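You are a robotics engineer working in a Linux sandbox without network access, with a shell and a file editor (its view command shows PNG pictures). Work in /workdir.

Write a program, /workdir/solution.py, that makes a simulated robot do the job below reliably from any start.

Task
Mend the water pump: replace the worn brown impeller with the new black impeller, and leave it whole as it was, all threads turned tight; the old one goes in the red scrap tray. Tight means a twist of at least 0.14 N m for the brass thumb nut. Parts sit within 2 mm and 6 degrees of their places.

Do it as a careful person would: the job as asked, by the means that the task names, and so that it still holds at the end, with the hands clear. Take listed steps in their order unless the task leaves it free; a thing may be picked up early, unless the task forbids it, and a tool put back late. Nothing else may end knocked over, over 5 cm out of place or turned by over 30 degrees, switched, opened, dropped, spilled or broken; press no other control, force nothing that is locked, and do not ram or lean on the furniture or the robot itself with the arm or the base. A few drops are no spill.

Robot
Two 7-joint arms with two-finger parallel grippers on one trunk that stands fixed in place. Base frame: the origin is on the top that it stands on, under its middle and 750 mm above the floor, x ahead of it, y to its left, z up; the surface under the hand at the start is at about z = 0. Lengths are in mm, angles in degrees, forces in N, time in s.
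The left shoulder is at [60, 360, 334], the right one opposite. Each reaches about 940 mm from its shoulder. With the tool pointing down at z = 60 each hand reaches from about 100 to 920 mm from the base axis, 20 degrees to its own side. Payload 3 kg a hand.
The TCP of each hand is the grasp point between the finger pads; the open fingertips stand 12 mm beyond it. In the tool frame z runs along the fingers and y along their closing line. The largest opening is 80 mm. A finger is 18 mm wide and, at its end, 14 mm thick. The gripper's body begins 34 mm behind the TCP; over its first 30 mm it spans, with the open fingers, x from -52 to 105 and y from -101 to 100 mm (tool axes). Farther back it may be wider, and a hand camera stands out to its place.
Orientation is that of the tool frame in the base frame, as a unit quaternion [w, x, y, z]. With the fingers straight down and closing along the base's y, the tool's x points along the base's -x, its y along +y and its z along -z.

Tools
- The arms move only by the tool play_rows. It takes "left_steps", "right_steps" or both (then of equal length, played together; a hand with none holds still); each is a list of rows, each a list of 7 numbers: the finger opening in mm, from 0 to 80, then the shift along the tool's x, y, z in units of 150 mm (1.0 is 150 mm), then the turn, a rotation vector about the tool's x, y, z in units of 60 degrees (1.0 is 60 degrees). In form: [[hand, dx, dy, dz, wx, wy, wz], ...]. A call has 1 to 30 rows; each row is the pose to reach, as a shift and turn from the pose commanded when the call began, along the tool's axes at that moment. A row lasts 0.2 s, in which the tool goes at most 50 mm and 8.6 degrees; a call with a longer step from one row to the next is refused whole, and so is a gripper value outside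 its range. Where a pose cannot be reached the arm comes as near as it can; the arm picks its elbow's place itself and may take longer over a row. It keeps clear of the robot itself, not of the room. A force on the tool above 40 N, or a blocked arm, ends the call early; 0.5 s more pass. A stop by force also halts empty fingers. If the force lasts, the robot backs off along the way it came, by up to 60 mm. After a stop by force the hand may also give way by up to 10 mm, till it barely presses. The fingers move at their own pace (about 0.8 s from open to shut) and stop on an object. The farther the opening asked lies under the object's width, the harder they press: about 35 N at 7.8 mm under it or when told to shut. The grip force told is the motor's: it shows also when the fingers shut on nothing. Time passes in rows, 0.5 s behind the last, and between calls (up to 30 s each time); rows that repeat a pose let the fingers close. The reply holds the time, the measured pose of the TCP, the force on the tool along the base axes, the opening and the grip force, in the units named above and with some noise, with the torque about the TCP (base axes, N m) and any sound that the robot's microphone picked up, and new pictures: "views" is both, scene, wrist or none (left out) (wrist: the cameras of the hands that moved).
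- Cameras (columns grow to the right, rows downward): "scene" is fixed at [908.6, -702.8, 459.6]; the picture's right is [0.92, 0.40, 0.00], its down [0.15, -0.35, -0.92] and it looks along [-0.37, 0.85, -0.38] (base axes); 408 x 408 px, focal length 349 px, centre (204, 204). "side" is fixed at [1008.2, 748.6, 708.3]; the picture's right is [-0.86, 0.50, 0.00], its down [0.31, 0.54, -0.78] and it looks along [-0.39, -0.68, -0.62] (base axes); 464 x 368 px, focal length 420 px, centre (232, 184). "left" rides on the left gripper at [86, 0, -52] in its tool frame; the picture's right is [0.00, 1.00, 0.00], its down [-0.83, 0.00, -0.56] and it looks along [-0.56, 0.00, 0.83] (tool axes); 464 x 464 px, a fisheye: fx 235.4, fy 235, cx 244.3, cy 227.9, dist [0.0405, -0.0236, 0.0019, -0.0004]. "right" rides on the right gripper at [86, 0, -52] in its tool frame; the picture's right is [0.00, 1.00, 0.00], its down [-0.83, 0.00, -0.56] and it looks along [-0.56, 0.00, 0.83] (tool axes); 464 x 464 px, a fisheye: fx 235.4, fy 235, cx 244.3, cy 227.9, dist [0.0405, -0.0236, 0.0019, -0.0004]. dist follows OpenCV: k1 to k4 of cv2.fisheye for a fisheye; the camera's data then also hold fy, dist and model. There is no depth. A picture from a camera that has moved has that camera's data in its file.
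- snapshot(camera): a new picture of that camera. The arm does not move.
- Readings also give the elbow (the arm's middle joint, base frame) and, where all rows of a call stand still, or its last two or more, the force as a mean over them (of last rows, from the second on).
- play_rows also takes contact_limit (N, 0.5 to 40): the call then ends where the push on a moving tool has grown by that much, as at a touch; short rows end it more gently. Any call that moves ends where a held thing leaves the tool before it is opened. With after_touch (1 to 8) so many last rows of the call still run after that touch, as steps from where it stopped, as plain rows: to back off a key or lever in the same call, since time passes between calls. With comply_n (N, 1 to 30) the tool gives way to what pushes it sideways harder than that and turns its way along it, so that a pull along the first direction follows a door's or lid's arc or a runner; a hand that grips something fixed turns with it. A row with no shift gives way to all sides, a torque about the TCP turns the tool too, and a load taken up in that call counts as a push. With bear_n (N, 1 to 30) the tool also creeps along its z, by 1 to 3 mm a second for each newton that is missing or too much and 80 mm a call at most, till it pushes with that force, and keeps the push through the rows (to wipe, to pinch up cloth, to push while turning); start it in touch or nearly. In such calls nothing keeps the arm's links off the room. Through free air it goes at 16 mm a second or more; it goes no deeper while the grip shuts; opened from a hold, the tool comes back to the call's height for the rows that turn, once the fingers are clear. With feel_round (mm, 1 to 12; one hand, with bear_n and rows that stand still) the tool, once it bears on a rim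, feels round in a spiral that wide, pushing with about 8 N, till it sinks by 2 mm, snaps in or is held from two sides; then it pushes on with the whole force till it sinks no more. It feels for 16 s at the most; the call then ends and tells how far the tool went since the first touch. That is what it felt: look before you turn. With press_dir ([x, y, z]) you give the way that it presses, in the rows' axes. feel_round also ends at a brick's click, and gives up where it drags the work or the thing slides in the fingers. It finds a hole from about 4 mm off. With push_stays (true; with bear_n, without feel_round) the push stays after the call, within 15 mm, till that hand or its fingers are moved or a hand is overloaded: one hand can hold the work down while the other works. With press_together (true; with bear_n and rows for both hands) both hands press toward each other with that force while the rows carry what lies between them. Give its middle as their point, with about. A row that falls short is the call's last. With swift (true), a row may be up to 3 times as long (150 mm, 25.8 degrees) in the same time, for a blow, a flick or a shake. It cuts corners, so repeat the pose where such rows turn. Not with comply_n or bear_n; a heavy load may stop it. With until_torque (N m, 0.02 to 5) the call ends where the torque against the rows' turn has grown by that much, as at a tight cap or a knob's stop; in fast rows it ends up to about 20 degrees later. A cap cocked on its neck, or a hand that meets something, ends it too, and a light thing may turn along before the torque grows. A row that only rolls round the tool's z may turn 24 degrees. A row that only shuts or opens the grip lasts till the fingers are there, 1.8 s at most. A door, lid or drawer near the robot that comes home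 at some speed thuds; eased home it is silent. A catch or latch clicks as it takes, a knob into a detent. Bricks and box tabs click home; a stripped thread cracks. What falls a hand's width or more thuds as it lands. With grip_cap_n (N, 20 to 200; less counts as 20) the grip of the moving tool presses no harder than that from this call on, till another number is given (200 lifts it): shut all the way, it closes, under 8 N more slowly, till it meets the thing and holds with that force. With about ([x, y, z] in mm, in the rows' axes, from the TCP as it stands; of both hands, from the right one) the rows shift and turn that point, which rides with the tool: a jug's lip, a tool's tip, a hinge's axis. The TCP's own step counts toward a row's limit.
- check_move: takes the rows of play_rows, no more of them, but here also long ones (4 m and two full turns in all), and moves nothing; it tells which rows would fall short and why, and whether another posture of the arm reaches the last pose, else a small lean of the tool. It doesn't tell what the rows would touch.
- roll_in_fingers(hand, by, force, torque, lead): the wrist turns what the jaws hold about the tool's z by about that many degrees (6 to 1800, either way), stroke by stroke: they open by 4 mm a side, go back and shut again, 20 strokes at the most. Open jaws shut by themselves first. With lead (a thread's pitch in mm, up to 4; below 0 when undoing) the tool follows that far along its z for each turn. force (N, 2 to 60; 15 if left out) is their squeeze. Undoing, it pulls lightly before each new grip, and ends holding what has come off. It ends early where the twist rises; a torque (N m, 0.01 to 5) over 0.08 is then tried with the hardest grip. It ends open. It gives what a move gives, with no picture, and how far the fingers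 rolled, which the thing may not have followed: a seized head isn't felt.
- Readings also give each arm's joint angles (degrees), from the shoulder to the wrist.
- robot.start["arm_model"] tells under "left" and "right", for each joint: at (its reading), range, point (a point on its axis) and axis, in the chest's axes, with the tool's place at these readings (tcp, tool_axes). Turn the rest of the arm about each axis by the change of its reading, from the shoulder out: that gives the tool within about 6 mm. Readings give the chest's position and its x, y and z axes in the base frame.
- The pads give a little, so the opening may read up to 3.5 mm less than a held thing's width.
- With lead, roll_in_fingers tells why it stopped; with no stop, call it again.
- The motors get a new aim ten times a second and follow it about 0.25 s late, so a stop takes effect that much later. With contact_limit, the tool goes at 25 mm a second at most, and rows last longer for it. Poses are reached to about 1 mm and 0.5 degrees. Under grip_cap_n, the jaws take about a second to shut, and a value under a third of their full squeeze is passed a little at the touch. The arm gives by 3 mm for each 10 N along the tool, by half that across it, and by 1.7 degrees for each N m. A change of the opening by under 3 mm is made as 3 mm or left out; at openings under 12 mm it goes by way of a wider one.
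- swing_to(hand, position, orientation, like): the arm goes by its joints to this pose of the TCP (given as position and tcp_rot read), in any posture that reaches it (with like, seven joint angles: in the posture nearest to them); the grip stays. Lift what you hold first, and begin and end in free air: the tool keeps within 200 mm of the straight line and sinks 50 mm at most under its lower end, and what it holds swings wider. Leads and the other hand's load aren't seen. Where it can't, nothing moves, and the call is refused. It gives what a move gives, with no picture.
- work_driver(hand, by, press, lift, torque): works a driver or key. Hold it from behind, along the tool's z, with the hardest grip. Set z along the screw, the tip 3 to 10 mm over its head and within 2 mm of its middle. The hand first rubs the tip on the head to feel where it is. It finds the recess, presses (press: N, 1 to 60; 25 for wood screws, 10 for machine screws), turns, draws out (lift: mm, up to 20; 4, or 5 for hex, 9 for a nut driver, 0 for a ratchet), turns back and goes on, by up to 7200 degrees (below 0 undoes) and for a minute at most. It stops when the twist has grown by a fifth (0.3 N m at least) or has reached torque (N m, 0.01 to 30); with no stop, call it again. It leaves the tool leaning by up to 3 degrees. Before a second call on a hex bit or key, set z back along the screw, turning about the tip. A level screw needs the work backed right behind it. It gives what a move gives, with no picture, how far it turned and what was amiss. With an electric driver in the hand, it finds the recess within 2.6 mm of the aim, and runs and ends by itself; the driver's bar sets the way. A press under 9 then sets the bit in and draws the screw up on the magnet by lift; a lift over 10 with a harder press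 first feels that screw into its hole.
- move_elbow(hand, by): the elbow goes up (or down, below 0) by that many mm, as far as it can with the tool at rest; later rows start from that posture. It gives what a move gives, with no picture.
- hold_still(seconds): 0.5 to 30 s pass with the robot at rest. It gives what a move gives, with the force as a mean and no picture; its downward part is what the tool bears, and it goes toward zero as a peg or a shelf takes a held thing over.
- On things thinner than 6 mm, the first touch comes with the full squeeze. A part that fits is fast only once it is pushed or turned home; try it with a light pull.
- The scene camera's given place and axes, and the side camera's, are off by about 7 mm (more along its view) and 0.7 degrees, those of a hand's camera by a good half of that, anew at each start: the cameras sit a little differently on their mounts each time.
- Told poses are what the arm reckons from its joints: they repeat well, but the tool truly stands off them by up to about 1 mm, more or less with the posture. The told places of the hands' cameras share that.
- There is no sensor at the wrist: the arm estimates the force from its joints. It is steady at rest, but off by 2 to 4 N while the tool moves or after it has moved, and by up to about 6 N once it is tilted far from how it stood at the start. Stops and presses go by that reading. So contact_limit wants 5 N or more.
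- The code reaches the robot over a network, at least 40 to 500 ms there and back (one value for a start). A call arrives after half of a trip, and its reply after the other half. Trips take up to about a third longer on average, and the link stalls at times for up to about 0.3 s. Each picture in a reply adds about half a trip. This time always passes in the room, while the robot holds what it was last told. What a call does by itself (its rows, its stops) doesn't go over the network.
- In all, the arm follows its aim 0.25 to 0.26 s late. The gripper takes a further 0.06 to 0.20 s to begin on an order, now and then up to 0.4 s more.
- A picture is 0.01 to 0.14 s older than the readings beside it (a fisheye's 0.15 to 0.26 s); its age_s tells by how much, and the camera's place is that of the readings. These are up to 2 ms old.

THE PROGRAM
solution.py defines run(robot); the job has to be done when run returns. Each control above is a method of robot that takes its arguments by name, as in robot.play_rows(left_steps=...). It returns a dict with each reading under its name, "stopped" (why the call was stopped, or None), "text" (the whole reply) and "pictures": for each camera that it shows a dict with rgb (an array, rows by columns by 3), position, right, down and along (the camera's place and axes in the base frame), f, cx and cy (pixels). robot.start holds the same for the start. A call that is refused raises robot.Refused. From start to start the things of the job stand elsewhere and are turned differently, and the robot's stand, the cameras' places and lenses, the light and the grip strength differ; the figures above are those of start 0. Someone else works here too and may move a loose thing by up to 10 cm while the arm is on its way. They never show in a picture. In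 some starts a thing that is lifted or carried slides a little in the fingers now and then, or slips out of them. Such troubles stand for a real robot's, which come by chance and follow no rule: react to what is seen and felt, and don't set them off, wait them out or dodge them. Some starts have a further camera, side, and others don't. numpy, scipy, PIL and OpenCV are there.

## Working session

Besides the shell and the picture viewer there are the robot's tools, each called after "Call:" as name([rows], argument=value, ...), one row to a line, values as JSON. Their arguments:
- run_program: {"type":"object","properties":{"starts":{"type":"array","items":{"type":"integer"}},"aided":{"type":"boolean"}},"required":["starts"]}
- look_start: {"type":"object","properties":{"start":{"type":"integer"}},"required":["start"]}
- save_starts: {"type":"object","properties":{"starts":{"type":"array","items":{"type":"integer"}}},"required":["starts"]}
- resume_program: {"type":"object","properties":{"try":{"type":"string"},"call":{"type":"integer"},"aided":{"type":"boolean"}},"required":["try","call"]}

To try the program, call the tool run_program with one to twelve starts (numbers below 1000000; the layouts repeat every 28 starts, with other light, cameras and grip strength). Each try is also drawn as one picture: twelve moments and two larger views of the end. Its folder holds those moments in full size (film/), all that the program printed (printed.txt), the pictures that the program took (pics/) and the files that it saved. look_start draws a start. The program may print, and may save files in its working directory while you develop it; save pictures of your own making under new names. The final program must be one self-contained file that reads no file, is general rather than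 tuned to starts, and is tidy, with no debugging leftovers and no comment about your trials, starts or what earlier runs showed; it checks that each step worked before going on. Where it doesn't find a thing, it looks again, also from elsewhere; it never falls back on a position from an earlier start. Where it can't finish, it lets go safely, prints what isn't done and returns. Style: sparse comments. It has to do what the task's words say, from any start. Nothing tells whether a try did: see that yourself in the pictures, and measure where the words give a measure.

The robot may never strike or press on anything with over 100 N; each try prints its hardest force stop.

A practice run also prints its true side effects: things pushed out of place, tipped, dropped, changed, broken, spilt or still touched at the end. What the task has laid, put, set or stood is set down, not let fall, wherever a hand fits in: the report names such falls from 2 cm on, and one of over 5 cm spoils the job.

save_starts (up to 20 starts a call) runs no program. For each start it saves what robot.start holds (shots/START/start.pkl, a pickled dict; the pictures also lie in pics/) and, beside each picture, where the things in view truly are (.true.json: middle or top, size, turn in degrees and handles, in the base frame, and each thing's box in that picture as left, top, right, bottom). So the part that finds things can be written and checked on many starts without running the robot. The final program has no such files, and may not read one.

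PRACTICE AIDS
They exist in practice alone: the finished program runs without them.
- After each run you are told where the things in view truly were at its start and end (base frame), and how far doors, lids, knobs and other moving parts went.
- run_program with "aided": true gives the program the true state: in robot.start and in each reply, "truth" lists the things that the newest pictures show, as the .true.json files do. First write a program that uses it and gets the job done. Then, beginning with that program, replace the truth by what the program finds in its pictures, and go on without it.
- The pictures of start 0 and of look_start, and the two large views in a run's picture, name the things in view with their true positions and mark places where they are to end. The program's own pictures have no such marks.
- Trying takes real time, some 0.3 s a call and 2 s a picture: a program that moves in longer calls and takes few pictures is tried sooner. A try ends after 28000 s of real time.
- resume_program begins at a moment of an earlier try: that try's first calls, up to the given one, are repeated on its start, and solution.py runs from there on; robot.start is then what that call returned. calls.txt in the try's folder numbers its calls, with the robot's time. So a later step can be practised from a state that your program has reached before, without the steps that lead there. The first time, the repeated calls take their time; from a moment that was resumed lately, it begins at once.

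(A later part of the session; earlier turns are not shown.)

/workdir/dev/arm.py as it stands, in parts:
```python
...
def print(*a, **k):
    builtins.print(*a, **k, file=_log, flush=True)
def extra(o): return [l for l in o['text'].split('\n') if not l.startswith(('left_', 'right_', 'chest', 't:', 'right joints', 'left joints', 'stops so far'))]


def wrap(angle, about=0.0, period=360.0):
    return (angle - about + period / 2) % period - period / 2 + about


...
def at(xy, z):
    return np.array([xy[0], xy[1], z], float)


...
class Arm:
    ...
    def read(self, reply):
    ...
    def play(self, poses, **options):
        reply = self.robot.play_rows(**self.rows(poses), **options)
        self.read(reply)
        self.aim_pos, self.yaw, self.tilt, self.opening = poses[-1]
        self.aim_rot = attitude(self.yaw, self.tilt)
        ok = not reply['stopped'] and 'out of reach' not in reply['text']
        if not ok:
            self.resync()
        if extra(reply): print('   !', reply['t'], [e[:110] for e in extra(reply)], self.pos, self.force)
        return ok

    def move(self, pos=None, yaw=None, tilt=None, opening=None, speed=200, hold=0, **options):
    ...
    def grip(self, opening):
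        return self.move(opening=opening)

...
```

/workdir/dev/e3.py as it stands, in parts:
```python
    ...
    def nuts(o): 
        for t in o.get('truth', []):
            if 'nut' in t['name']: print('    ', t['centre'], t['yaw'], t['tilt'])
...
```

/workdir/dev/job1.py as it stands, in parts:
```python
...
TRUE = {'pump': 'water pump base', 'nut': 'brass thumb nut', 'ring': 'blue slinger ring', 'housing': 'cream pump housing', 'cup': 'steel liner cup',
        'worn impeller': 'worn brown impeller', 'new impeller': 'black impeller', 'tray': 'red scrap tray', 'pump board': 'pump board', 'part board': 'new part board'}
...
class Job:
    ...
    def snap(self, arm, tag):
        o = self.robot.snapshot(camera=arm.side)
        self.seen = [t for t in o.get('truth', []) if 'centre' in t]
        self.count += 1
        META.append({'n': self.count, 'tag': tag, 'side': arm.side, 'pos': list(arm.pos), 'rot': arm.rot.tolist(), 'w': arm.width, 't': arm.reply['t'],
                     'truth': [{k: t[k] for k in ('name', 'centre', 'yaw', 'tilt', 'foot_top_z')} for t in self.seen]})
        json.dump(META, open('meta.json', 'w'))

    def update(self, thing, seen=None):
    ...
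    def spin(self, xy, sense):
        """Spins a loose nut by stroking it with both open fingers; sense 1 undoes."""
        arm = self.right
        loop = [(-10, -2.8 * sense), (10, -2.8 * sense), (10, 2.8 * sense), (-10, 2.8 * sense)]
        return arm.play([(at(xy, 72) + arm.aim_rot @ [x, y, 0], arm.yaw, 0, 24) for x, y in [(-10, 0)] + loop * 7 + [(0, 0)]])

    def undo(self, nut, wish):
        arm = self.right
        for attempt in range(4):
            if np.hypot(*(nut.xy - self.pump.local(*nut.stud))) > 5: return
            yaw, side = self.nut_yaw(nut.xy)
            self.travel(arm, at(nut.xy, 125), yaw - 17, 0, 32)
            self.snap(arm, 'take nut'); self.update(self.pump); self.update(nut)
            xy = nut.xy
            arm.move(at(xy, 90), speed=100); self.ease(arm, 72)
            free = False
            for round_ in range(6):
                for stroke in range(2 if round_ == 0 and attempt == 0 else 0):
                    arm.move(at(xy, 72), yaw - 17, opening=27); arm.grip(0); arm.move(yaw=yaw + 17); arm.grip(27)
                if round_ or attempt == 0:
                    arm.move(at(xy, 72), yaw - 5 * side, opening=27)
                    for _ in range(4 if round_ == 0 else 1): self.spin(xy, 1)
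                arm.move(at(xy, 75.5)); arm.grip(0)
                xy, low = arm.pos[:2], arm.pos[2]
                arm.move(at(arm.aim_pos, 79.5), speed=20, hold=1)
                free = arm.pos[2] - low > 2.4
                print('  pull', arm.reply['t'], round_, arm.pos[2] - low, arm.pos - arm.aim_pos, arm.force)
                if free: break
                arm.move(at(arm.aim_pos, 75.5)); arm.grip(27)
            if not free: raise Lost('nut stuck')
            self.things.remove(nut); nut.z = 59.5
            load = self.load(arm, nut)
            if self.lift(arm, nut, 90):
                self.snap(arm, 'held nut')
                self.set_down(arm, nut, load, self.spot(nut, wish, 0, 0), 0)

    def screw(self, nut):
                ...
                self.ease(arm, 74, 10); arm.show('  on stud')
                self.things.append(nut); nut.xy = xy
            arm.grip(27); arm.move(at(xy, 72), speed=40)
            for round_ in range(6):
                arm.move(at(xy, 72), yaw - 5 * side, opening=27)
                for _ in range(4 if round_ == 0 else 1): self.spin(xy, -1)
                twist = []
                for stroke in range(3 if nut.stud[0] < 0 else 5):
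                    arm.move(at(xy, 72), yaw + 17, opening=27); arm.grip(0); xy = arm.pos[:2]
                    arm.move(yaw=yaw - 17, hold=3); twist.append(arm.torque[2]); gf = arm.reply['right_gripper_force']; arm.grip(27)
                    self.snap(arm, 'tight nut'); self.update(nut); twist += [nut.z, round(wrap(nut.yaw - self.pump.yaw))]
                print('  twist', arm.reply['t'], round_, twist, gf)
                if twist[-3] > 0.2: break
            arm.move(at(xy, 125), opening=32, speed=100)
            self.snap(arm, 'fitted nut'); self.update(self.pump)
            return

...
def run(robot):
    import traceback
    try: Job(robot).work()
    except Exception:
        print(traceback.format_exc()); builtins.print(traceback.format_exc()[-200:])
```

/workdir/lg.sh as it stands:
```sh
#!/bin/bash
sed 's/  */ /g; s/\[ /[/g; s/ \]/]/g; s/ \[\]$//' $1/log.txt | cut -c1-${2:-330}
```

Call:
run_program(starts=[28,29,30,34,35,45,47,49], aided=true)

```text
start 28: the program ran to its end; ended at 138 s after 72 calls; force stops 0; side effects: none; picture: runs/012_start28/film.png
truly, at the start (base frame, mm): water pump base middle [440.0, 137.0, 63.0], turned 139.0 degrees; black impeller middle [695.0, -199.0, 20.0], turned -130.0 degrees; cream pump housing middle [440.0, 137.0, 59.0], turned 139.0 degrees; blue slinger ring middle [440.0, 137.0, 81.0], turned 139.0 degrees; brass thumb nut middle [451.0, 74.0, 59.0], turned 139.0 degrees; brass thumb nut middle [376.0, 139.0, 59.0], turned 139.0 degrees; brass thumb nut middle [504.0, 134.0, 59.0], turned 139.0 degrees; brass thumb nut middle [428.0, 200.0, 59.0], turned 139.0 degrees; red scrap tray top [538.0, 387.0, 4.0], turned 91.0 degrees; red scrap tray middle [538.0, 387.0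, 15.0], turned 91.0 degrees; new part board middle [648.0, -199.0, 11.0], turned 88.0 degrees; pump board middle [445.0, -200.0, 5.0], turned 90.0 degrees; water pump leaflet middle [183.0, -18.0, 133.0], turned 88.0 degrees
truly, at the end (base frame, mm): water pump base middle [439.0, 135.0, 63.0], turned 139.0 degrees; black impeller middle [695.0, -199.0, 20.0], turned -130.0 degrees; cream pump housing middle [439.0, 135.0, 59.0], turned 139.0 degrees; blue slinger ring middle [439.0, 135.0, 81.0], turned 139.0 degrees; brass thumb nut middle [451.0, 72.0, 65.0], turned -24.0 degrees; brass thumb nut middle [375.0, 138.0, 59.0], turned 139.0 degrees; brass thumb nut middle [503.0, 132.0, 59.0], turned 139.0 degrees; brass thumb nut middle [428.0, 198.0, 59.0], turned 139.0 degrees; red scrap tray top [538.0, 387.0, 4.0], turned 91.0 degrees; water pump leaflet middle [183.0, -18.0, 133.0], turned 88.0 degrees; pump board middle [445.0, -200.0, 5.0], turned 90.0 degrees; red scrap tray middle [538.0, 387.0, 15.0], turned 91.0 degrees; new part board middle [648.0, -199.0, 11.0], turned 88.0 degrees; used spark plug middle [426.0, 745.0, 45.0], turned 0.0 degrees; used spark plug middle [390.0, 745.0, 45.0], turned 0.0 degrees; spark plug block middle [426.0, 745.0, 15.0], turned 0.0 degrees
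                          ~~~~~~~~~^^^^^^^^^^^^^^^
  File "solution.py", line 414, in undo
    if not free: raise Lost('nut stuck')
                 ^^^^^^^^^^^^^^^^^^^^^^^
<run_path>.Lost: nut stuck

start 29: the program ran to its end; ended at 8 s after 6 calls; force stops 0; side effects: none; picture: runs/012_start29/film.png
truly, at the start (base frame, mm): water pump base middle [408.0, -4.0, 63.0], turned 73.0 degrees; black impeller middle [709.0, -316.0, 18.0], turned -79.0 degrees; cream pump housing middle [408.0, -4.0, 59.0], turned 73.0 degrees; blue slinger ring middle [408.0, -4.0, 81.0], turned 73.0 degrees; brass thumb nut middle [355.0, -40.0, 59.0], turned 73.0 degrees; brass thumb nut middle [385.0, 55.0, 59.0], turned 73.0 degrees; brass thumb nut middle [432.0, -64.0, 59.0], turned 73.0 degrees; brass thumb nut middle [461.0, 31.0, 59.0], turned 73.0 degrees; red scrap tray top [550.0, 316.0, 4.0], turned 91.0 degrees; pump board middle [445.0, -300.0, 5.0], turned 90.0 degrees; red scrap tray middle [550.0, 316.0, 15.0], turned 91.0 degrees; new part board middle [645.0, -295.0, 11.0], turned 90.0 degrees
truly, at the end (base frame, mm): water pump base middle [408.0, -4.0, 63.0], turned 73.0 degrees; black impeller middle [709.0, -316.0, 18.0], turned -79.0 degrees; cream pump housing middle [408.0, -4.0, 59.0], turned 73.0 degrees; blue slinger ring middle [408.0, -4.0, 81.0], turned 73.0 degrees; brass thumb nut middle [355.0, -40.0, 59.0], turned 73.0 degrees; brass thumb nut middle [385.0, 55.0, 59.0], turned 73.0 degrees; brass thumb nut middle [432.0, -64.0, 59.0], turned 73.0 degrees; brass thumb nut middle [461.0, 31.0, 59.0], turned 73.0 degrees; red scrap tray top [550.0, 316.0, 4.0], turned 91.0 degrees; pump board middle [445.0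, -300.0, 5.0], turned 90.0 degrees; new part board middle [645.0, -295.0, 11.0], turned 90.0 degrees; used spark plug middle [426.0, 645.0, 45.0], turned 0.0 degrees; used spark plug middle [390.0, 645.0, 45.0], turned 0.0 degrees; spark plug block middle [426.0, 645.0, 15.0], turned 0.0 degrees; plug tester hood middle [182.0, 750.0, 127.0], turned to -0.0 degrees (shut 0.0, open 100.0); invoice pad middle [480.0, 800.0, 4.0], turned 90.0 degrees
truly, parts that move: plug tester hood turns from 0 (shut) to 100 (open) degrees: -0 at the start, -0 to -0 on the way, -0 at the end
~~^^^^^^^^^^^^^^^
  File "solution.py", line 207, in snap
    'truth': [{k: t[k] for k in ('name', 'centre', 'yaw', 'tilt', 'foot_top_z')} for t in self.seen]})
                  ~^^^
KeyError: 'yaw'

start 30: the program ran to its end; ended at 7 s after 6 calls; force stops 0; side effects: none; picture: runs/012_start30/film.png
truly, at the start (base frame, mm): water pump base middle [456.0, 7.0, 63.0], turned 26.0 degrees; black impeller middle [697.0, -334.0, 20.0], turned 68.0 degrees; cream pump housing middle [456.0, 7.0, 59.0], turned 26.0 degrees; blue slinger ring middle [456.0, 7.0, 81.0], turned 26.0 degrees; brass thumb nut middle [394.0, 21.0, 59.0], turned 26.0 degrees; brass thumb nut middle [484.0, 64.0, 59.0], turned 26.0 degrees; brass thumb nut middle [429.0, -51.0, 59.0], turned 26.0 degrees; brass thumb nut middle [519.0, -7.0, 59.0], turned 26.0 degrees; red scrap tray top [563.0, 305.0, 4.0], turned 87.0 degrees; new part board middle [645.0, -295.0, 11.0], turned 90.0 degrees; pump board middle [445.0, -300.0, 5.0], turned 90.0 degrees; red scrap tray middle [563.0, 305.0, 15.0], turned 87.0 degrees
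truly, at the end (base frame, mm): water pump base middle [456.0, 7.0, 63.0], turned 26.0 degrees; black impeller middle [697.0, -334.0, 20.0], turned 68.0 degrees; cream pump housing middle [456.0, 7.0, 59.0], turned 26.0 degrees; blue slinger ring middle [456.0, 7.0, 81.0], turned 26.0 degrees; brass thumb nut middle [394.0, 21.0, 59.0], turned 26.0 degrees; brass thumb nut middle [484.0, 64.0, 59.0], turned 26.0 degrees; brass thumb nut middle [429.0, -51.0, 59.0], turned 26.0 degrees; brass thumb nut middle [519.0, -7.0, 59.0], turned 26.0 degrees; red scrap tray top [563.0, 305.0, 4.0], turned 87.0 degrees; pump board middle [445.0, -300.0, 5.0], turned 90.0 degrees; new part board middle [645.0, -295.0, 11.0], turned 90.0 degrees; used spark plug middle [426.0, 645.0, 45.0], turned 0.0 degrees; used spark plug middle [390.0, 645.0, 45.0], turned 0.0 degrees; spark plug block middle [426.0, 645.0, 15.0], turned 0.0 degrees; plug tester hood middle [182.0, 750.0, 127.0], turned to -0.0 degrees (shut 0.0, open 100.0); invoice pad middle [480.0, 800.0, 4.0], turned 90.0 degrees
truly, parts that move: plug tester hood turns from 0 (shut) to 100 (open) degrees: -0 at the start, -0 to -0 on the way, -0 at the end
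~~^^^^^^^^^^^^^^^
  File "solution.py", line 207, in snap
    'truth': [{k: t[k] for k in ('name', 'centre', 'yaw', 'tilt', 'foot_top_z')} for t in self.seen]})
                  ~^^^
KeyError: 'yaw'

start 34: the program ran to its end; ended at 399 s after 202 calls; force stops 0; side effects: none; picture: runs/012_start34/film.png
truly, at the start (base frame, mm): water pump base middle [574.0, 108.0, 63.0], turned 113.0 degrees; black impeller middle [708.0, -255.0, 11.0], turned 84.0 degrees; cream pump housing middle [574.0, 108.0, 59.0], turned 113.0 degrees; blue slinger ring middle [574.0, 108.0, 81.0], turned 113.0 degrees; brass thumb nut middle [556.0, 47.0, 59.0], turned 113.0 degrees; brass thumb nut middle [518.0, 139.0, 59.0], turned 113.0 degrees; brass thumb nut middle [630.0, 78.0, 59.0], turned 113.0 degrees; brass thumb nut middle [592.0, 170.0, 59.0], turned 113.0 degrees; red scrap tray top [535.0, 394.0, 4.0], turned 91.0 degrees; new part board middle [660.0, -170.0, 11.0], turned 96.0 degrees; pump board middle [445.0, -200.0, 5.0], turned 90.0 degrees; red scrap tray middle [535.0, 394.0, 15.0], turned 91.0 degrees
truly, at the end (base frame, mm): water pump base middle [574.0, 108.0, 63.0], turned 113.0 degrees; steel liner cup middle [497.0, -161.0, 22.0], turned 0.0 degrees; black impeller middle [708.0, -255.0, 11.0], turned 84.0 degrees; cream pump housing middle [396.0, -215.0, 26.0], turned 0.0 degrees; blue slinger ring middle [506.0, -240.0, 14.0], turned 2.0 degrees; brass thumb nut middle [535.0, -294.0, 19.0], turned 158.0 degrees; brass thumb nut middle [385.0, -295.0, 19.0], turned -79.0 degrees; brass thumb nut middle [485.0, -294.0, 19.0], turned 158.0 degrees; brass thumb nut middle [435.0, -295.0, 19.0], turned 140.0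 degrees; worn brown impeller middle [412.0, -105.0, 20.0], turned -9.0 degrees; red scrap tray top [535.0, 394.0, 4.0], turned 91.0 degrees; pump board middle [445.0, -200.0, 5.0], turned 90.0 degrees; new part board middle [660.0, -170.0, 11.0], turned 96.0 degrees; water pump leaflet middle [190.0, 82.0, 133.0], turned 89.0 degrees; trolling motor tiller middle [344.0, -813.0, 56.0], turned to -35.0 degrees (shut -35.0, open 35.0)
truly, parts that move: trolling motor tiller turns from -35 (shut) to 35 (open) degrees: -35 at the start, -35 to -35 on the way, -35 at the end
^^^^^^^^^^^^^^^^^
  File "solution.py", line 207, in snap
    'truth': [{k: t[k] for k in ('name', 'centre', 'yaw', 'tilt', 'foot_top_z')} for t in self.seen]})
                  ~^^^
KeyError: 'yaw'

start 35: the program ran to its end; ended at 7 s after 6 calls; force stops 0; side effects: none; picture: runs/012_start35/film.png
truly, at the start (base frame, mm): water pump base middle [448.0, 95.0, 63.0], turned 101.0 degrees; black impeller middle [677.0, -282.0, 19.0], turned -106.0 degrees; cream pump housing middle [448.0, 95.0, 59.0], turned 101.0 degrees; blue slinger ring middle [448.0, 95.0, 81.0], turned 101.0 degrees; brass thumb nut middle [418.0, 39.0, 59.0], turned 101.0 degrees; brass thumb nut middle [399.0, 137.0, 59.0], turned 101.0 degrees; brass thumb nut middle [497.0, 54.0, 59.0], turned 101.0 degrees; brass thumb nut middle [478.0, 152.0, 59.0], turned 101.0 degrees; red scrap tray top [533.0, 389.0, 4.0], turned 92.0 degrees; new part board middle [660.0, -212.0, 11.0], turned 78.0 degrees; red scrap tray middle [533.0, 389.0, 15.0], turned 92.0 degrees; pump board middle [445.0, -250.0, 5.0], turned 90.0 degrees; water pump leaflet middle [198.0, 77.0, 133.0], turned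 90.0 degrees
truly, at the end (base frame, mm): water pump base middle [448.0, 95.0, 63.0], turned 101.0 degrees; black impeller middle [677.0, -282.0, 19.0], turned -106.0 degrees; cream pump housing middle [448.0, 95.0, 59.0], turned 101.0 degrees; blue slinger ring middle [448.0, 95.0, 81.0], turned 101.0 degrees; brass thumb nut middle [418.0, 39.0, 59.0], turned 101.0 degrees; brass thumb nut middle [399.0, 137.0, 59.0], turned 101.0 degrees; brass thumb nut middle [497.0, 54.0, 59.0], turned 101.0 degrees; brass thumb nut middle [478.0, 152.0, 59.0], turned 101.0 degrees; red scrap tray top [533.0, 389.0, 4.0], turned 92.0 degrees; pump board middle [445.0, -250.0, 5.0], turned 90.0 degrees; new part board middle [660.0, -212.0, 11.0], turned 78.0 degrees; used spark plug middle [426.0, 695.0, 45.0], turned 0.0 degrees; used spark plug middle [390.0, 695.0, 45.0], turned 0.0 degrees; spark plug block middle [426.0, 695.0, 15.0], turned 0.0 degrees; red scrap tray middle [533.0, 389.0, 15.0], turned 92.0 degrees; plug tester hood middle [182.0, 800.0, 127.0], turned to -0.0 degrees (shut 0.0, open 100.0)
truly, parts that move: plug tester hood turns from 0 (shut) to 100 (open) degrees: -0 at the start, -0 to -0 on the way, -0 at the end
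~~^^^^^^^^^^^^^^^
  File "solution.py", line 207, in snap
    'truth': [{k: t[k] for k in ('name', 'centre', 'yaw', 'tilt', 'foot_top_z')} for t in self.seen]})
                  ~^^^
KeyError: 'yaw'

start 45: the program ran to its end; ended at 352 s after 192 calls; force stops 0; side effects: none; picture: runs/012_start45/film.png
truly, at the start (base frame, mm): water pump base middle [591.0, 65.0, 63.0], turned 101.0 degrees; black impeller middle [630.0, -158.0, 19.0], turned -155.0 degrees; cream pump housing middle [591.0, 65.0, 59.0], turned 101.0 degrees; blue slinger ring middle [591.0, 65.0, 81.0], turned 101.0 degrees; brass thumb nut middle [561.0, 8.0, 59.0], turned 101.0 degrees; brass thumb nut middle [542.0, 107.0, 59.0], turned 101.0 degrees; brass thumb nut middle [640.0, 23.0, 59.0], turned 101.0 degrees; brass thumb nut middle [621.0, 122.0, 59.0], turned 101.0 degrees; red scrap tray top [549.0, 379.0, 4.0], turned 90.0 degrees; red scrap tray middle [549.0, 379.0, 15.0], turned 90.0 degrees; new part board middle [665.0, -220.0, 11.0], turned 94.0 degrees; pump board middle [445.0, -200.0, 5.0], turned 90.0 degrees
truly, at the end (base frame, mm): water pump base middle [590.0, 64.0, 63.0], turned 101.0 degrees; steel liner cup middle [497.0, -167.0, 22.0], turned 0.0 degrees; black impeller middle [630.0, -158.0, 19.0], turned -155.0 degrees; cream pump housing middle [396.0, -215.0, 26.0], turned 0.0 degrees; blue slinger ring middle [505.0, -246.0, 14.0], turned 0.0 degrees; brass thumb nut middle [533.0, -295.0, 19.0], turned 78.0 degrees; brass thumb nut middle [453.0, -119.0, 19.0], turned -83.0 degrees; brass thumb nut middle [484.0, -296.0, 19.0], turned 158.0 degrees; brass thumb nut middle [435.0, -294.0, 19.0], turned -114.0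 degrees; worn brown impeller middle [411.0, -107.0, 20.0], turned -8.0 degrees; red scrap tray top [549.0, 379.0, 4.0], turned 90.0 degrees; pump board middle [445.0, -200.0, 5.0], turned 90.0 degrees; water pump leaflet middle [171.0, 3.0, 133.0], turned 89.0 degrees; new part board middle [665.0, -220.0, 11.0], turned 94.0 degrees; trolling motor tiller middle [344.0, -813.0, 56.0], turned to -35.0 degrees (shut -35.0, open 35.0)
truly, parts that move: trolling motor tiller turns from -35 (shut) to 35 (open) degrees: -35 at the start, -35 to -35 on the way, -35 at the end
^^^^^^^^^^^^^^^^^
  File "solution.py", line 207, in snap
    'truth': [{k: t[k] for k in ('name', 'centre', 'yaw', 'tilt', 'foot_top_z')} for t in self.seen]})
                  ~^^^
KeyError: 'yaw'

start 47: the program ran to its end; ended at 386 s after 220 calls; force stops 0; side effects: none; picture: runs/012_start47/film.png
truly, at the start (base frame, mm): water pump base middle [552.0, 125.0, 63.0], turned 36.0 degrees; black impeller middle [653.0, -137.0, 20.0], turned -156.0 degrees; cream pump housing middle [552.0, 125.0, 59.0], turned 36.0 degrees; blue slinger ring middle [552.0, 125.0, 81.0], turned 36.0 degrees; brass thumb nut middle [488.0, 128.0, 59.0], turned 36.0 degrees; brass thumb nut middle [569.0, 187.0, 59.0], turned 36.0 degrees; brass thumb nut middle [535.0, 63.0, 59.0], turned 36.0 degrees; brass thumb nut middle [616.0, 122.0, 59.0], turned 36.0 degrees; red scrap tray top [553.0, 413.0, 4.0], turned 91.0 degrees; new part board middle [655.0, -196.0, 11.0], turned 93.0 degrees; pump board middle [441.0, -208.0, 5.0], turned 90.0 degrees; red scrap tray middle [553.0, 413.0, 15.0], turned 91.0 degrees
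truly, at the end (base frame, mm): water pump base middle [552.0, 125.0, 63.0], turned 36.0 degrees; steel liner cup middle [493.0, -167.0, 22.0], turned -180.0 degrees; black impeller middle [653.0, -137.0, 20.0], turned -156.0 degrees; cream pump housing middle [392.0, -222.0, 26.0], turned 180.0 degrees; blue slinger ring middle [501.0, -252.0, 14.0], turned -180.0 degrees; brass thumb nut middle [532.0, -303.0, 19.0], turned -113.0 degrees; brass thumb nut middle [383.0, -303.0, 19.0], turned -113.0 degrees; brass thumb nut middle [480.0, -303.0, 19.0], turned 112.0 degrees; brass thumb nut middle [430.0, -303.0, 19.0], turned -157.0 degrees; worn brown impeller middle [402.0, -118.0, 20.0], turned 172.0 degrees; red scrap tray top [553.0, 413.0, 4.0], turned 91.0 degrees; pump board middle [441.0, -208.0, 5.0], turned 90.0 degrees; water pump leaflet middle [173.0, -15.0, 133.0], turned 91.0 degrees; new part board middle [655.0, -196.0, 11.0], turned 93.0 degrees; trolling motor tiller middle [344.0, -813.0, 56.0], turned to -35.0 degrees (shut -35.0, open 35.0)
truly, parts that move: trolling motor tiller turns from -35 (shut) to 35 (open) degrees: -35 at the start, -35 to -35 on the way, -35 at the end
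^^^^^^^^^^^^^^^^^
  File "solution.py", line 207, in snap
    'truth': [{k: t[k] for k in ('name', 'centre', 'yaw', 'tilt', 'foot_top_z')} for t in self.seen]})
                  ~^^^
KeyError: 'yaw'

start 49: the program ran to its end; ended at 7 s after 6 calls; force stops 0; side effects: none; picture: runs/012_start49/film.png
truly, at the start (base frame, mm): water pump base middle [527.0, -85.0, 63.0], turned 72.0 degrees; black impeller middle [707.0, -451.0, 17.0], turned -81.0 degrees; cream pump housing middle [527.0, -85.0, 59.0], turned 72.0 degrees; blue slinger ring middle [527.0, -85.0, 81.0], turned 72.0 degrees; brass thumb nut middle [473.0, -120.0, 59.0], turned 72.0 degrees; brass thumb nut middle [504.0, -25.0, 59.0], turned 72.0 degrees; brass thumb nut middle [550.0, -145.0, 59.0], turned 72.0 degrees; brass thumb nut middle [580.0, -50.0, 59.0], turned 72.0 degrees; red scrap tray top [548.0, 230.0, 4.0], turned 90.0 degrees; red scrap tray middle [548.0, 230.0, 15.0], turned 90.0 degrees; pump board middle [445.0, -400.0, 5.0], turned 90.0 degrees; new part board middle [645.0, -395.0, 11.0], turned 90.0 degrees
truly, at the end (base frame, mm): water pump base middle [527.0, -85.0, 63.0], turned 72.0 degrees; black impeller middle [707.0, -451.0, 17.0], turned -81.0 degrees; cream pump housing middle [527.0, -85.0, 59.0], turned 72.0 degrees; blue slinger ring middle [527.0, -85.0, 81.0], turned 72.0 degrees; brass thumb nut middle [473.0, -120.0, 59.0], turned 72.0 degrees; brass thumb nut middle [504.0, -25.0, 59.0], turned 72.0 degrees; brass thumb nut middle [550.0, -145.0, 59.0], turned 72.0 degrees; brass thumb nut middle [580.0, -50.0, 59.0], turned 72.0 degrees; red scrap tray top [548.0, 230.0, 4.0], turned 90.0 degrees; used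 spark plug middle [426.0, 545.0, 45.0], turned 0.0 degrees; used spark plug middle [390.0, 545.0, 45.0], turned 0.0 degrees; pump board middle [445.0, -400.0, 5.0], turned 90.0 degrees; new part board middle [645.0, -395.0, 11.0], turned 90.0 degrees; spark plug block middle [426.0, 545.0, 15.0], turned 0.0 degrees; invoice pad middle [480.0, 700.0, 4.0], turned 90.0 degrees; plug tester hood middle [182.0, 650.0, 127.0], turned to -0.0 degrees (shut 0.0, open 100.0)
truly, parts that move: plug tester hood turns from 0 (shut) to 100 (open) degrees: -0 at the start, -0 to -0 on the way, -0 at the end; spark plug tester test key slides from 0 (shut) to 2 (open) mm: -0 at the start, -0 to -0 on the way, -0 at the end
~~^^^^^^^^^^^^^^^
  File "solution.py", line 207, in snap
    'truth': [{k: t[k] for k in ('name', 'centre', 'yaw', 'tilt', 'foot_top_z')} for t in self.seen]})
                  ~^^^
KeyError: 'yaw'
```

```bash
cd /workdir; ./lg.sh runs/012_start28 120 | grep pull; for s in 34 45 47; do echo == $s; ./lg.sh runs/012_start$s 170 | grep "pull\|SLIP\|lies\|!\|MOVED\|tight\|not seen" ; done
```

```text
 pull 73.3 0 0.0 [-0.3 -0.2 -4.3] [-0.8 -1.5 -10.7]
 pull 85.5 1 0.09999999999999432 [0.1 -0.2 -4.2] [2.3 4. -9.1]
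 pull 98.1 2 0.0 [-0.1 -0.3 -4.4] [2.2 3.2 -9.8]
 pull 110.9 3 0.0 [0. -0.4 -4.] [2.1 3.5 -9.3]
 pull 123.1 4 0.0 [0.1 -0.5 -3.5] [1.6 2.2 -7.2]
 pull 135.4 5 0.0 [0.4 -0.5 -4.] [3.2 4. -9.5]
== 34
 pull 72.3 0 4.200000000000003 [-0.2 -0.4 -0.1] [-0.5 -0.8 -1.1]
 pull 138.0 0 3.4000000000000057 [-0.1 0.1 -0.5] [1.1 -1.9 -2.1]
 ! 146.0 ['stopped in row 3 (right hand): the force on the tool changed by as much as was asked; the commanded pose now l'] [485.4 -294.6 29.2] [0.7 -1. 0.8]
 pull 201.1 0 0.10000000000000853 [-0.5 -0.5 -4.6] [4.3 0.5 -7.7]
 pull 215.1 1 4.5 [0.1 -0.2 -0.2] [-0.3 -1.6 -0.5]
 pull 280.3 0 4.700000000000003 [-0.5 0.1 0.2] [-0.4 -1. -1.1]
 ! 291.6 ['stopped in row 3 (right hand): the force on the tool changed by as much as was asked; the commanded pose now l'] [384.5 -295.2 28.5] [0. -2. 0.]
== 45
 pull 67.9 0 3.9000000000000057 [-0.7 -0.2 0.2] [1.2 -0.4 -1.1]
 pull 130.6 0 3.5999999999999943 [-0.1 -0.3 0.3] [2. 0.4 -1.1]
 ! 137.6 ['stopped in row 3 (right hand): the force on the tool changed by as much as was asked; the commanded pose now l'] [485.4 -295.4 29.7] [1.8 -0.7 -0.4]
 pull 190.7 0 3.5999999999999943 [0. 0.4 0.1] [1.1 0.8 -1.5]
 ! 199.2 ['stopped in row 3 (right hand): the force on the tool changed by as much as was asked; the commanded pose now l'] [435.5 -294.3 29.5] [0.5 -0.2 -0.4]
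 pull 251.4 0 4.099999999999994 [-0.2 -0.7 0.8] [1.5 0.6 -1.9]
 ! 256.5 ['stopped in row 15 (right hand): the held thing left the tool; the commanded pose is now the measured one'] [440.8 -152.1 83.5] [0.5 1. -1.1]
 SLIP nut t 256.5 p [440.8 -152.1 83.5] e [0. 0. 0.] [0. 0. 0.] y 61/-0 f [0.5 1. -1.1] T [-0.01 0.06 -0.2] w 0.0 gf 30.2 q [10 12 16 150 -10 18 -25]
 MOVED nut [385. -295.] [453.0, -119.0, 19.0] -83.0 0
 lies at [453. -119.] 9.0 -83.0 0 pump [591. 65.]
 ! 339.3 ['stopped in row 3 (right hand): the force on the tool changed by as much as was asked; the commanded pose now l'] [411.8 -106.4 26.4] [0.8 -0.6 0.2]
== 47
 pull 63.8 0 4.6000000000000085 [0.5 -0.1 -0.1] [0.6 -0.2 -1.9]
 ! 72.0 ['stopped in row 3 (right hand): the force on the tool changed by as much as was asked; the commanded pose now l'] [531.2 -303.4 31.8] [0.5 -0.7 -0.7]
 pull 122.4 0 0.0 [-0.8 -0.4 -4.6] [4.9 1.5 -9.4]
 pull 134.2 1 4.0 [-0.7 0.4 -0.5] [2.6 -2.9 -2.9]
 ! 144.8 ['stopped in row 3 (right hand): the force on the tool changed by as much as was asked; the commanded pose now l'] [480.8 -302.8 28.6] [1.1 -1.4 0.4]
 pull 193.5 0 4.200000000000003 [0.6 -0.5 0.8] [0.6 -1.4 -2.2]
 ! 200.4 ['stopped in row 3 (right hand): the force on the tool changed by as much as was asked; the commanded pose now l'] [430.9 -302.8 30.] [0.1 -1.4 0.6]
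 pull 250.1 0 0.09999999999999432 [0.1 -0.6 -3.9] [-3.6 0.6 -7.7]
 pull 262.4 1 4.200000000000003 [0.7 -1. 0.3] [1.4 -1.1 -1.7]
 ! 270.5 ['stopped in row 3 (right hand): the force on the tool changed by as much as was asked; the commanded pose now l'] [381.1 -303.2 29.2] [-0.1 -1.2 0.3]
```

```bash
cd /workdir && python3 - <<'EOF'
s=open('dev/job1.py').read()
s=s.replace("if 'centre' in t]\n        self.count","if 'centre' in t and t['name'] in TRUE.values()]\n        self.count")
s=s.replace("[(-10, 0)] + loop * 7 + [(0, 0)]])","[(-10, 0)] + (loop * 7)[:-1] + [(-10, 2.8 * sense), (-10, 0)]]) and arm.move(at(xy, 72))")
a=s.index("            free = False\n"); b=s.index("            if not free: raise")
s=s[:a]+'''            free = False
            for round_ in range(6):
                for stroke in range(2 if round_ == 0 and attempt == 0 else 0):
                    self.stroke(xy, 72, yaw - 17, 72, yaw + 17); arm.grip(27)
                if round_ or attempt == 0:
                    arm.move(at(xy, 72), yaw - 5 * side, opening=27)
                    for _ in range(4 if round_ == 0 else 1):
                        self.spin(xy, 1)
                        if nut is self.nuts[0] or round_: self.snap(arm, 'spun'); self.update(nut); print('  spun', nut.xy - xy, nut.z, round(wrap(nut.yaw - self.pump.yaw)))
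                self.stroke(xy, 75.5, yaw - 17, 79.5, yaw + 17)
                free = arm.pos[2] > 78
                print('  pull', arm.reply['t'], round_, arm.pos - arm.aim_pos, arm.force)
                if free: break
                xy = arm.pos[:2]
                arm.move(at(arm.aim_pos, 75.5)); arm.grip(27)
                self.snap(arm, 'pulled'); self.update(nut); print('  pulled', nut.xy - xy, nut.z, round(wrap(nut.yaw - self.pump.yaw)))
'''+s[b:]
s=s.replace("    def undo(self, nut, wish):",'''    def stroke(self, xy, z, yaw, end_z, end_yaw):
        """Grips a nut at one height and yaw, and turns it to another."""
        arm = self.right
        back = [(at(xy, z), y, 0, 27) for y in np.linspace(arm.yaw, yaw, 6)[1:]]
        turn = [(at(xy, h), y, 0, 0) for h, y in np.linspace((z, yaw), (end_z, end_yaw), 6)]
        return arm.play(back + back[-1:] + turn + turn[-1:] * 3)

    def undo(self, nut, wish):''')
s=s.replace('''                    arm.move(at(xy, 72), yaw + 17, opening=27); arm.grip(0); xy = arm.pos[:2]
                    arm.move(yaw=yaw - 17, hold=3); twist''','''                    self.stroke(xy, 72, yaw + 17, 72, yaw - 17); xy = arm.pos[:2]; twist''')
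s=s.replace("print(traceback.format_exc()); builtins.print(traceback.format_exc()[-200:])","print(traceback.format_exc()); builtins.print(traceback.format_exc()[-60:])")
open('dev/job1.py','w').write(s)
s=open('dev/arm.py').read()
s=s.replace("if extra(reply): print","if extra(reply) and 'as much as' not in reply['text']: print")
open('dev/arm.py','w').write(s)
EOF
cat dev/arm.py dev/world.py dev/job1.py > solution.py; python3 dev/fake.py 21; grep -i "tight\|Error\|not seen" tmp/log.txt | head -3
```

```text
t 766.8
   tight nut 4.000000000000043
   tight nut 4.000000000000025
   tight nut 4.0000000000000355
```

Call:
run_program(starts=[28,29,30,35,45,49], aided=true)

```text
start 28: the program ran to its end; ended at 421 s after 228 calls; force stops 0; side effects: none; picture: runs/013_start28/film.png
truly, at the start (base frame, mm): water pump base middle [440.0, 137.0, 63.0], turned 139.0 degrees; black impeller middle [695.0, -199.0, 20.0], turned -130.0 degrees; cream pump housing middle [440.0, 137.0, 59.0], turned 139.0 degrees; blue slinger ring middle [440.0, 137.0, 81.0], turned 139.0 degrees; brass thumb nut middle [451.0, 74.0, 59.0], turned 139.0 degrees; brass thumb nut middle [376.0, 139.0, 59.0], turned 139.0 degrees; brass thumb nut middle [504.0, 134.0, 59.0], turned 139.0 degrees; brass thumb nut middle [428.0, 200.0, 59.0], turned 139.0 degrees; red scrap tray top [538.0, 387.0, 4.0], turned 91.0 degrees; red scrap tray middle [538.0, 387.0, 15.0], turned 91.0 degrees; new part board middle [648.0, -199.0, 11.0], turned 88.0 degrees; pump board middle [445.0, -200.0, 5.0], turned 90.0 degrees; water pump leaflet middle [183.0, -18.0, 133.0], turned 88.0 degrees
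truly, at the end (base frame, mm): water pump base middle [440.0, 136.0, 63.0], turned 139.0 degrees; steel liner cup middle [502.0, -160.0, 22.0], turned 0.0 degrees; black impeller middle [695.0, -199.0, 20.0], turned -130.0 degrees; cream pump housing middle [397.0, -215.0, 26.0], turned 0.0 degrees; blue slinger ring middle [508.0, -245.0, 14.0], turned 1.0 degrees; brass thumb nut middle [536.0, -295.0, 19.0], turned 159.0 degrees; brass thumb nut middle [385.0, -294.0, 19.0], turned -92.0 degrees; brass thumb nut middle [485.0, -295.0, 19.0], turned -54.0 degrees; brass thumb nut middle [436.0, -295.0, 19.0], turned 144.0 degrees; worn brown impeller middle [404.0, -111.0, 20.0], turned -16.0 degrees; red scrap tray top [538.0, 387.0, 4.0], turned 91.0 degrees; pump board middle [445.0, -200.0, 5.0], turned 90.0 degrees; water pump leaflet middle [183.0, -18.0, 133.0], turned 88.0 degrees; new part board middle [648.0, -199.0, 11.0], turned 88.0 degrees; trolling motor tiller middle [344.0, -813.0, 56.0], turned to -35.0 degrees (shut -35.0, open 35.0)
truly, parts that move: trolling motor tiller turns from -35 (shut) to 35 (open) degrees: -35 at the start, -35 to -35 on the way, -35 at the end
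 + part.name)
<run_path>.Lost: could not take worn impeller

start 29: the program ran to its end; ended at 441 s after 219 calls; force stops 0; side effects: none; picture: runs/013_start29/film.png
truly, at the start (base frame, mm): water pump base middle [408.0, -4.0, 63.0], turned 73.0 degrees; black impeller middle [709.0, -316.0, 18.0], turned -79.0 degrees; cream pump housing middle [408.0, -4.0, 59.0], turned 73.0 degrees; blue slinger ring middle [408.0, -4.0, 81.0], turned 73.0 degrees; brass thumb nut middle [355.0, -40.0, 59.0], turned 73.0 degrees; brass thumb nut middle [385.0, 55.0, 59.0], turned 73.0 degrees; brass thumb nut middle [432.0, -64.0, 59.0], turned 73.0 degrees; brass thumb nut middle [461.0, 31.0, 59.0], turned 73.0 degrees; red scrap tray top [550.0, 316.0, 4.0], turned 91.0 degrees; pump board middle [445.0, -300.0, 5.0], turned 90.0 degrees; red scrap tray middle [550.0, 316.0, 15.0], turned 91.0 degrees; new part board middle [645.0, -295.0, 11.0], turned 90.0 degrees
truly, at the end (base frame, mm): water pump base middle [407.0, -5.0, 63.0], turned 73.0 degrees; steel liner cup middle [495.0, -260.0, 22.0], turned 0.0 degrees; black impeller middle [709.0, -316.0, 18.0], turned -79.0 degrees; cream pump housing middle [395.0, -315.0, 26.0], turned 1.0 degrees; blue slinger ring middle [505.0, -345.0, 14.0], turned 1.0 degrees; brass thumb nut middle [534.0, -395.0, 19.0], turned 22.0 degrees; brass thumb nut middle [385.0, -395.0, 19.0], turned -67.0 degrees; brass thumb nut middle [484.0, -396.0, 19.0], turned 146.0 degrees; brass thumb nut middle [436.0, -395.0, 19.0], turned -50.0 degrees; worn brown impeller middle [401.0, -209.0, 20.0], turned -13.0 degrees; red scrap tray top [550.0, 316.0, 4.0], turned 91.0 degrees; pump board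 middle [445.0, -300.0, 5.0], turned 90.0 degrees; new part board middle [645.0, -295.0, 11.0], turned 90.0 degrees; water pump leaflet middle [169.0, 28.0, 133.0], turned 92.0 degrees
truly, parts that move: plug tester hood turns from 0 (shut) to 100 (open) degrees: -0 at the start, -0 to -0 on the way, -0 at the end; spark plug tester test key slides from 0 (shut) to 2 (open) mm: -0 at the start, -0 to -0 on the way, -0 at the end
 + part.name)
<run_path>.Lost: could not take worn impeller

start 30: the program ran to its end; ended at 417 s after 254 calls; force stops 0; side effects: none; picture: runs/013_start30/film.png
truly, at the start (base frame, mm): water pump base middle [456.0, 7.0, 63.0], turned 26.0 degrees; black impeller middle [697.0, -334.0, 20.0], turned 68.0 degrees; cream pump housing middle [456.0, 7.0, 59.0], turned 26.0 degrees; blue slinger ring middle [456.0, 7.0, 81.0], turned 26.0 degrees; brass thumb nut middle [394.0, 21.0, 59.0], turned 26.0 degrees; brass thumb nut middle [484.0, 64.0, 59.0], turned 26.0 degrees; brass thumb nut middle [429.0, -51.0, 59.0], turned 26.0 degrees; brass thumb nut middle [519.0, -7.0, 59.0], turned 26.0 degrees; red scrap tray top [563.0, 305.0, 4.0], turned 87.0 degrees; new part board middle [645.0, -295.0, 11.0], turned 90.0 degrees; pump board middle [445.0, -300.0, 5.0], turned 90.0 degrees; red scrap tray middle [563.0, 305.0, 15.0], turned 87.0 degrees
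truly, at the end (base frame, mm): water pump base middle [456.0, 7.0, 63.0], turned 26.0 degrees; steel liner cup middle [495.0, -260.0, 22.0], turned 0.0 degrees; black impeller middle [697.0, -334.0, 20.0], turned 68.0 degrees; cream pump housing middle [395.0, -316.0, 26.0], turned 1.0 degrees; blue slinger ring middle [505.0, -346.0, 14.0], turned 0.0 degrees; brass thumb nut middle [534.0, -396.0, 19.0], turned 69.0 degrees; brass thumb nut middle [385.0, -397.0, 19.0], turned -22.0 degrees; brass thumb nut middle [484.0, -396.0, 19.0], turned 148.0 degrees; brass thumb nut middle [433.0, -396.0, 19.0], turned 113.0 degrees; worn brown impeller middle [388.0, -213.0, 20.0], turned -24.0 degrees; red scrap tray top [563.0, 305.0, 4.0], turned 87.0 degrees; pump board middle [444.0, -301.0, 5.0], turned 90.0 degrees; new part board middle [645.0, -295.0, 11.0], turned 90.0 degrees; water pump leaflet middle [165.0, 13.0, 133.0], turned 89.0 degrees
truly, parts that move: plug tester hood turns from 0 (shut) to 100 (open) degrees: -0 at the start, -0 to -0 on the way, -0 at the end; spark plug tester test key slides from 0 (shut) to 2 (open) mm: -0 at the start, -0 to -0 on the way, -0 at the end
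 + part.name)
<run_path>.Lost: could not take worn impeller

start 35: the program ran to its end; ended at 416 s after 219 calls; force stops 0; side effects: none; picture: runs/013_start35/film.png
truly, at the start (base frame, mm): water pump base middle [448.0, 95.0, 63.0], turned 101.0 degrees; black impeller middle [677.0, -282.0, 19.0], turned -106.0 degrees; cream pump housing middle [448.0, 95.0, 59.0], turned 101.0 degrees; blue slinger ring middle [448.0, 95.0, 81.0], turned 101.0 degrees; brass thumb nut middle [418.0, 39.0, 59.0], turned 101.0 degrees; brass thumb nut middle [399.0, 137.0, 59.0], turned 101.0 degrees; brass thumb nut middle [497.0, 54.0, 59.0], turned 101.0 degrees; brass thumb nut middle [478.0, 152.0, 59.0], turned 101.0 degrees; red scrap tray top [533.0, 389.0, 4.0], turned 92.0 degrees; new part board middle [660.0, -212.0, 11.0], turned 78.0 degrees; red scrap tray middle [533.0, 389.0, 15.0], turned 92.0 degrees; pump board middle [445.0, -250.0, 5.0], turned 90.0 degrees; water pump leaflet middle [198.0, 77.0, 133.0], turned 90.0 degrees
truly, at the end (base frame, mm): water pump base middle [447.0, 95.0, 63.0], turned 101.0 degrees; steel liner cup middle [495.0, -210.0, 22.0], turned 0.0 degrees; black impeller middle [677.0, -282.0, 19.0], turned -106.0 degrees; cream pump housing middle [396.0, -263.0, 26.0], turned 0.0 degrees; blue slinger ring middle [506.0, -296.0, 14.0], turned 1.0 degrees; brass thumb nut middle [533.0, -345.0, 19.0], turned -51.0 degrees; brass thumb nut middle [383.0, -346.0, 19.0], turned -157.0 degrees; brass thumb nut middle [483.0, -345.0, 19.0], turned -135.0 degrees; brass thumb nut middle [436.0, -346.0, 19.0], turned 135.0 degrees; worn brown impeller middle [417.0, -152.0, 20.0], turned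 -13.0 degrees; red scrap tray top [533.0, 389.0, 4.0], turned 92.0 degrees; pump board middle [445.0, -250.0, 5.0], turned 90.0 degrees; new part board middle [660.0, -212.0, 11.0], turned 78.0 degrees; water pump leaflet middle [198.0, 77.0, 133.0], turned 90.0 degrees; trolling motor tiller middle [344.0, -863.0, 56.0], turned to -35.0 degrees (shut -35.0, open 35.0)
truly, parts that move: plug tester hood turns from 0 (shut) to 100 (open) degrees: -0 at the start, -0 to -0 on the way, -0 at the end; trolling motor tiller turns from -35 (shut) to 35 (open) degrees: -35 at the start, -35 to -35 on the way, -35 at the end
 + part.name)
<run_path>.Lost: could not take worn impeller

start 45: the program ran to its end; ended at 408 s after 219 calls; force stops 0; side effects: none; picture: runs/013_start45/film.png
truly, at the start (base frame, mm): water pump base middle [591.0, 65.0, 63.0], turned 101.0 degrees; black impeller middle [630.0, -158.0, 19.0], turned -155.0 degrees; cream pump housing middle [591.0, 65.0, 59.0], turned 101.0 degrees; blue slinger ring middle [591.0, 65.0, 81.0], turned 101.0 degrees; brass thumb nut middle [561.0, 8.0, 59.0], turned 101.0 degrees; brass thumb nut middle [542.0, 107.0, 59.0], turned 101.0 degrees; brass thumb nut middle [640.0, 23.0, 59.0], turned 101.0 degrees; brass thumb nut middle [621.0, 122.0, 59.0], turned 101.0 degrees; red scrap tray top [549.0, 379.0, 4.0], turned 90.0 degrees; red scrap tray middle [549.0, 379.0, 15.0], turned 90.0 degrees; new part board middle [665.0, -220.0, 11.0], turned 94.0 degrees; pump board middle [445.0, -200.0, 5.0], turned 90.0 degrees
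truly, at the end (base frame, mm): water pump base middle [590.0, 64.0, 63.0], turned 101.0 degrees; steel liner cup middle [501.0, -160.0, 22.0], turned 0.0 degrees; black impeller middle [630.0, -158.0, 19.0], turned -155.0 degrees; cream pump housing middle [398.0, -215.0, 26.0], turned 0.0 degrees; blue slinger ring middle [507.0, -246.0, 14.0], turned 7.0 degrees; brass thumb nut middle [534.0, -296.0, 19.0], turned 69.0 degrees; brass thumb nut middle [387.0, -295.0, 19.0], turned 22.0 degrees; brass thumb nut middle [483.0, -294.0, 19.0], turned 34.0 degrees; brass thumb nut middle [436.0, -295.0, 19.0], turned 177.0 degrees; worn brown impeller middle [415.0, -103.0, 20.0], turned -9.0 degrees; red scrap tray top [549.0, 379.0, 4.0], turned 90.0 degrees; pump board middle [446.0, -200.0, 5.0], turned 90.0 degrees; water pump leaflet middle [171.0, 3.0, 133.0], turned 89.0 degrees; new part board middle [665.0, -220.0, 11.0], turned 94.0 degrees; trolling motor tiller middle [344.0, -813.0, 56.0], turned to -35.0 degrees (shut -35.0, open 35.0)
truly, parts that move: trolling motor tiller turns from -35 (shut) to 35 (open) degrees: -35 at the start, -35 to -35 on the way, -35 at the end
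 + part.name)
<run_path>.Lost: could not take worn impeller

start 49: the program ran to its end; ended at 433 s after 228 calls; force stops 0; side effects: none; picture: runs/013_start49/film.png
truly, at the start (base frame, mm): water pump base middle [527.0, -85.0, 63.0], turned 72.0 degrees; black impeller middle [707.0, -451.0, 17.0], turned -81.0 degrees; cream pump housing middle [527.0, -85.0, 59.0], turned 72.0 degrees; blue slinger ring middle [527.0, -85.0, 81.0], turned 72.0 degrees; brass thumb nut middle [473.0, -120.0, 59.0], turned 72.0 degrees; brass thumb nut middle [504.0, -25.0, 59.0], turned 72.0 degrees; brass thumb nut middle [550.0, -145.0, 59.0], turned 72.0 degrees; brass thumb nut middle [580.0, -50.0, 59.0], turned 72.0 degrees; red scrap tray top [548.0, 230.0, 4.0], turned 90.0 degrees; red scrap tray middle [548.0, 230.0, 15.0], turned 90.0 degrees; pump board middle [445.0, -400.0, 5.0], turned 90.0 degrees; new part board middle [645.0, -395.0, 11.0], turned 90.0 degrees
truly, at the end (base frame, mm): water pump base middle [527.0, -85.0, 63.0], turned 72.0 degrees; steel liner cup middle [496.0, -360.0, 31.0], turned 1.0 degrees; black impeller middle [707.0, -451.0, 17.0], turned -81.0 degrees; cream pump housing middle [395.0, -415.0, 26.0], turned 0.0 degrees; blue slinger ring middle [521.0, -436.0, 14.0], turned 4.0 degrees; brass thumb nut middle [534.0, -495.0, 19.0], turned 168.0 degrees; brass thumb nut middle [384.0, -495.0, 19.0], turned -148.0 degrees; brass thumb nut middle [500.0, -378.0, 19.0], turned 68.0 degrees; brass thumb nut middle [435.0, -495.0, 19.0], turned -23.0 degrees; worn brown impeller middle [411.0, -304.0, 20.0], turned -11.0 degrees; red scrap tray top [548.0, 230.0, 4.0], turned 90.0 degrees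; pump board middle [445.0, -400.0, 5.0], turned 90.0 degrees; new part board middle [645.0, -395.0, 11.0], turned 90.0 degrees; water pump leaflet middle [216.0, -6.0, 133.0], turned 81.0 degrees
truly, parts that move: plug tester hood turns from 0 (shut) to 100 (open) degrees: -0 at the start, -0 to -0 on the way, -0 at the end; spark plug tester test key slides from 0 (shut) to 2 (open) mm: -0 at the start, -0 to -0 on the way, -0 at the end
 + part.name)
<run_path>.Lost: could not take worn impeller
```

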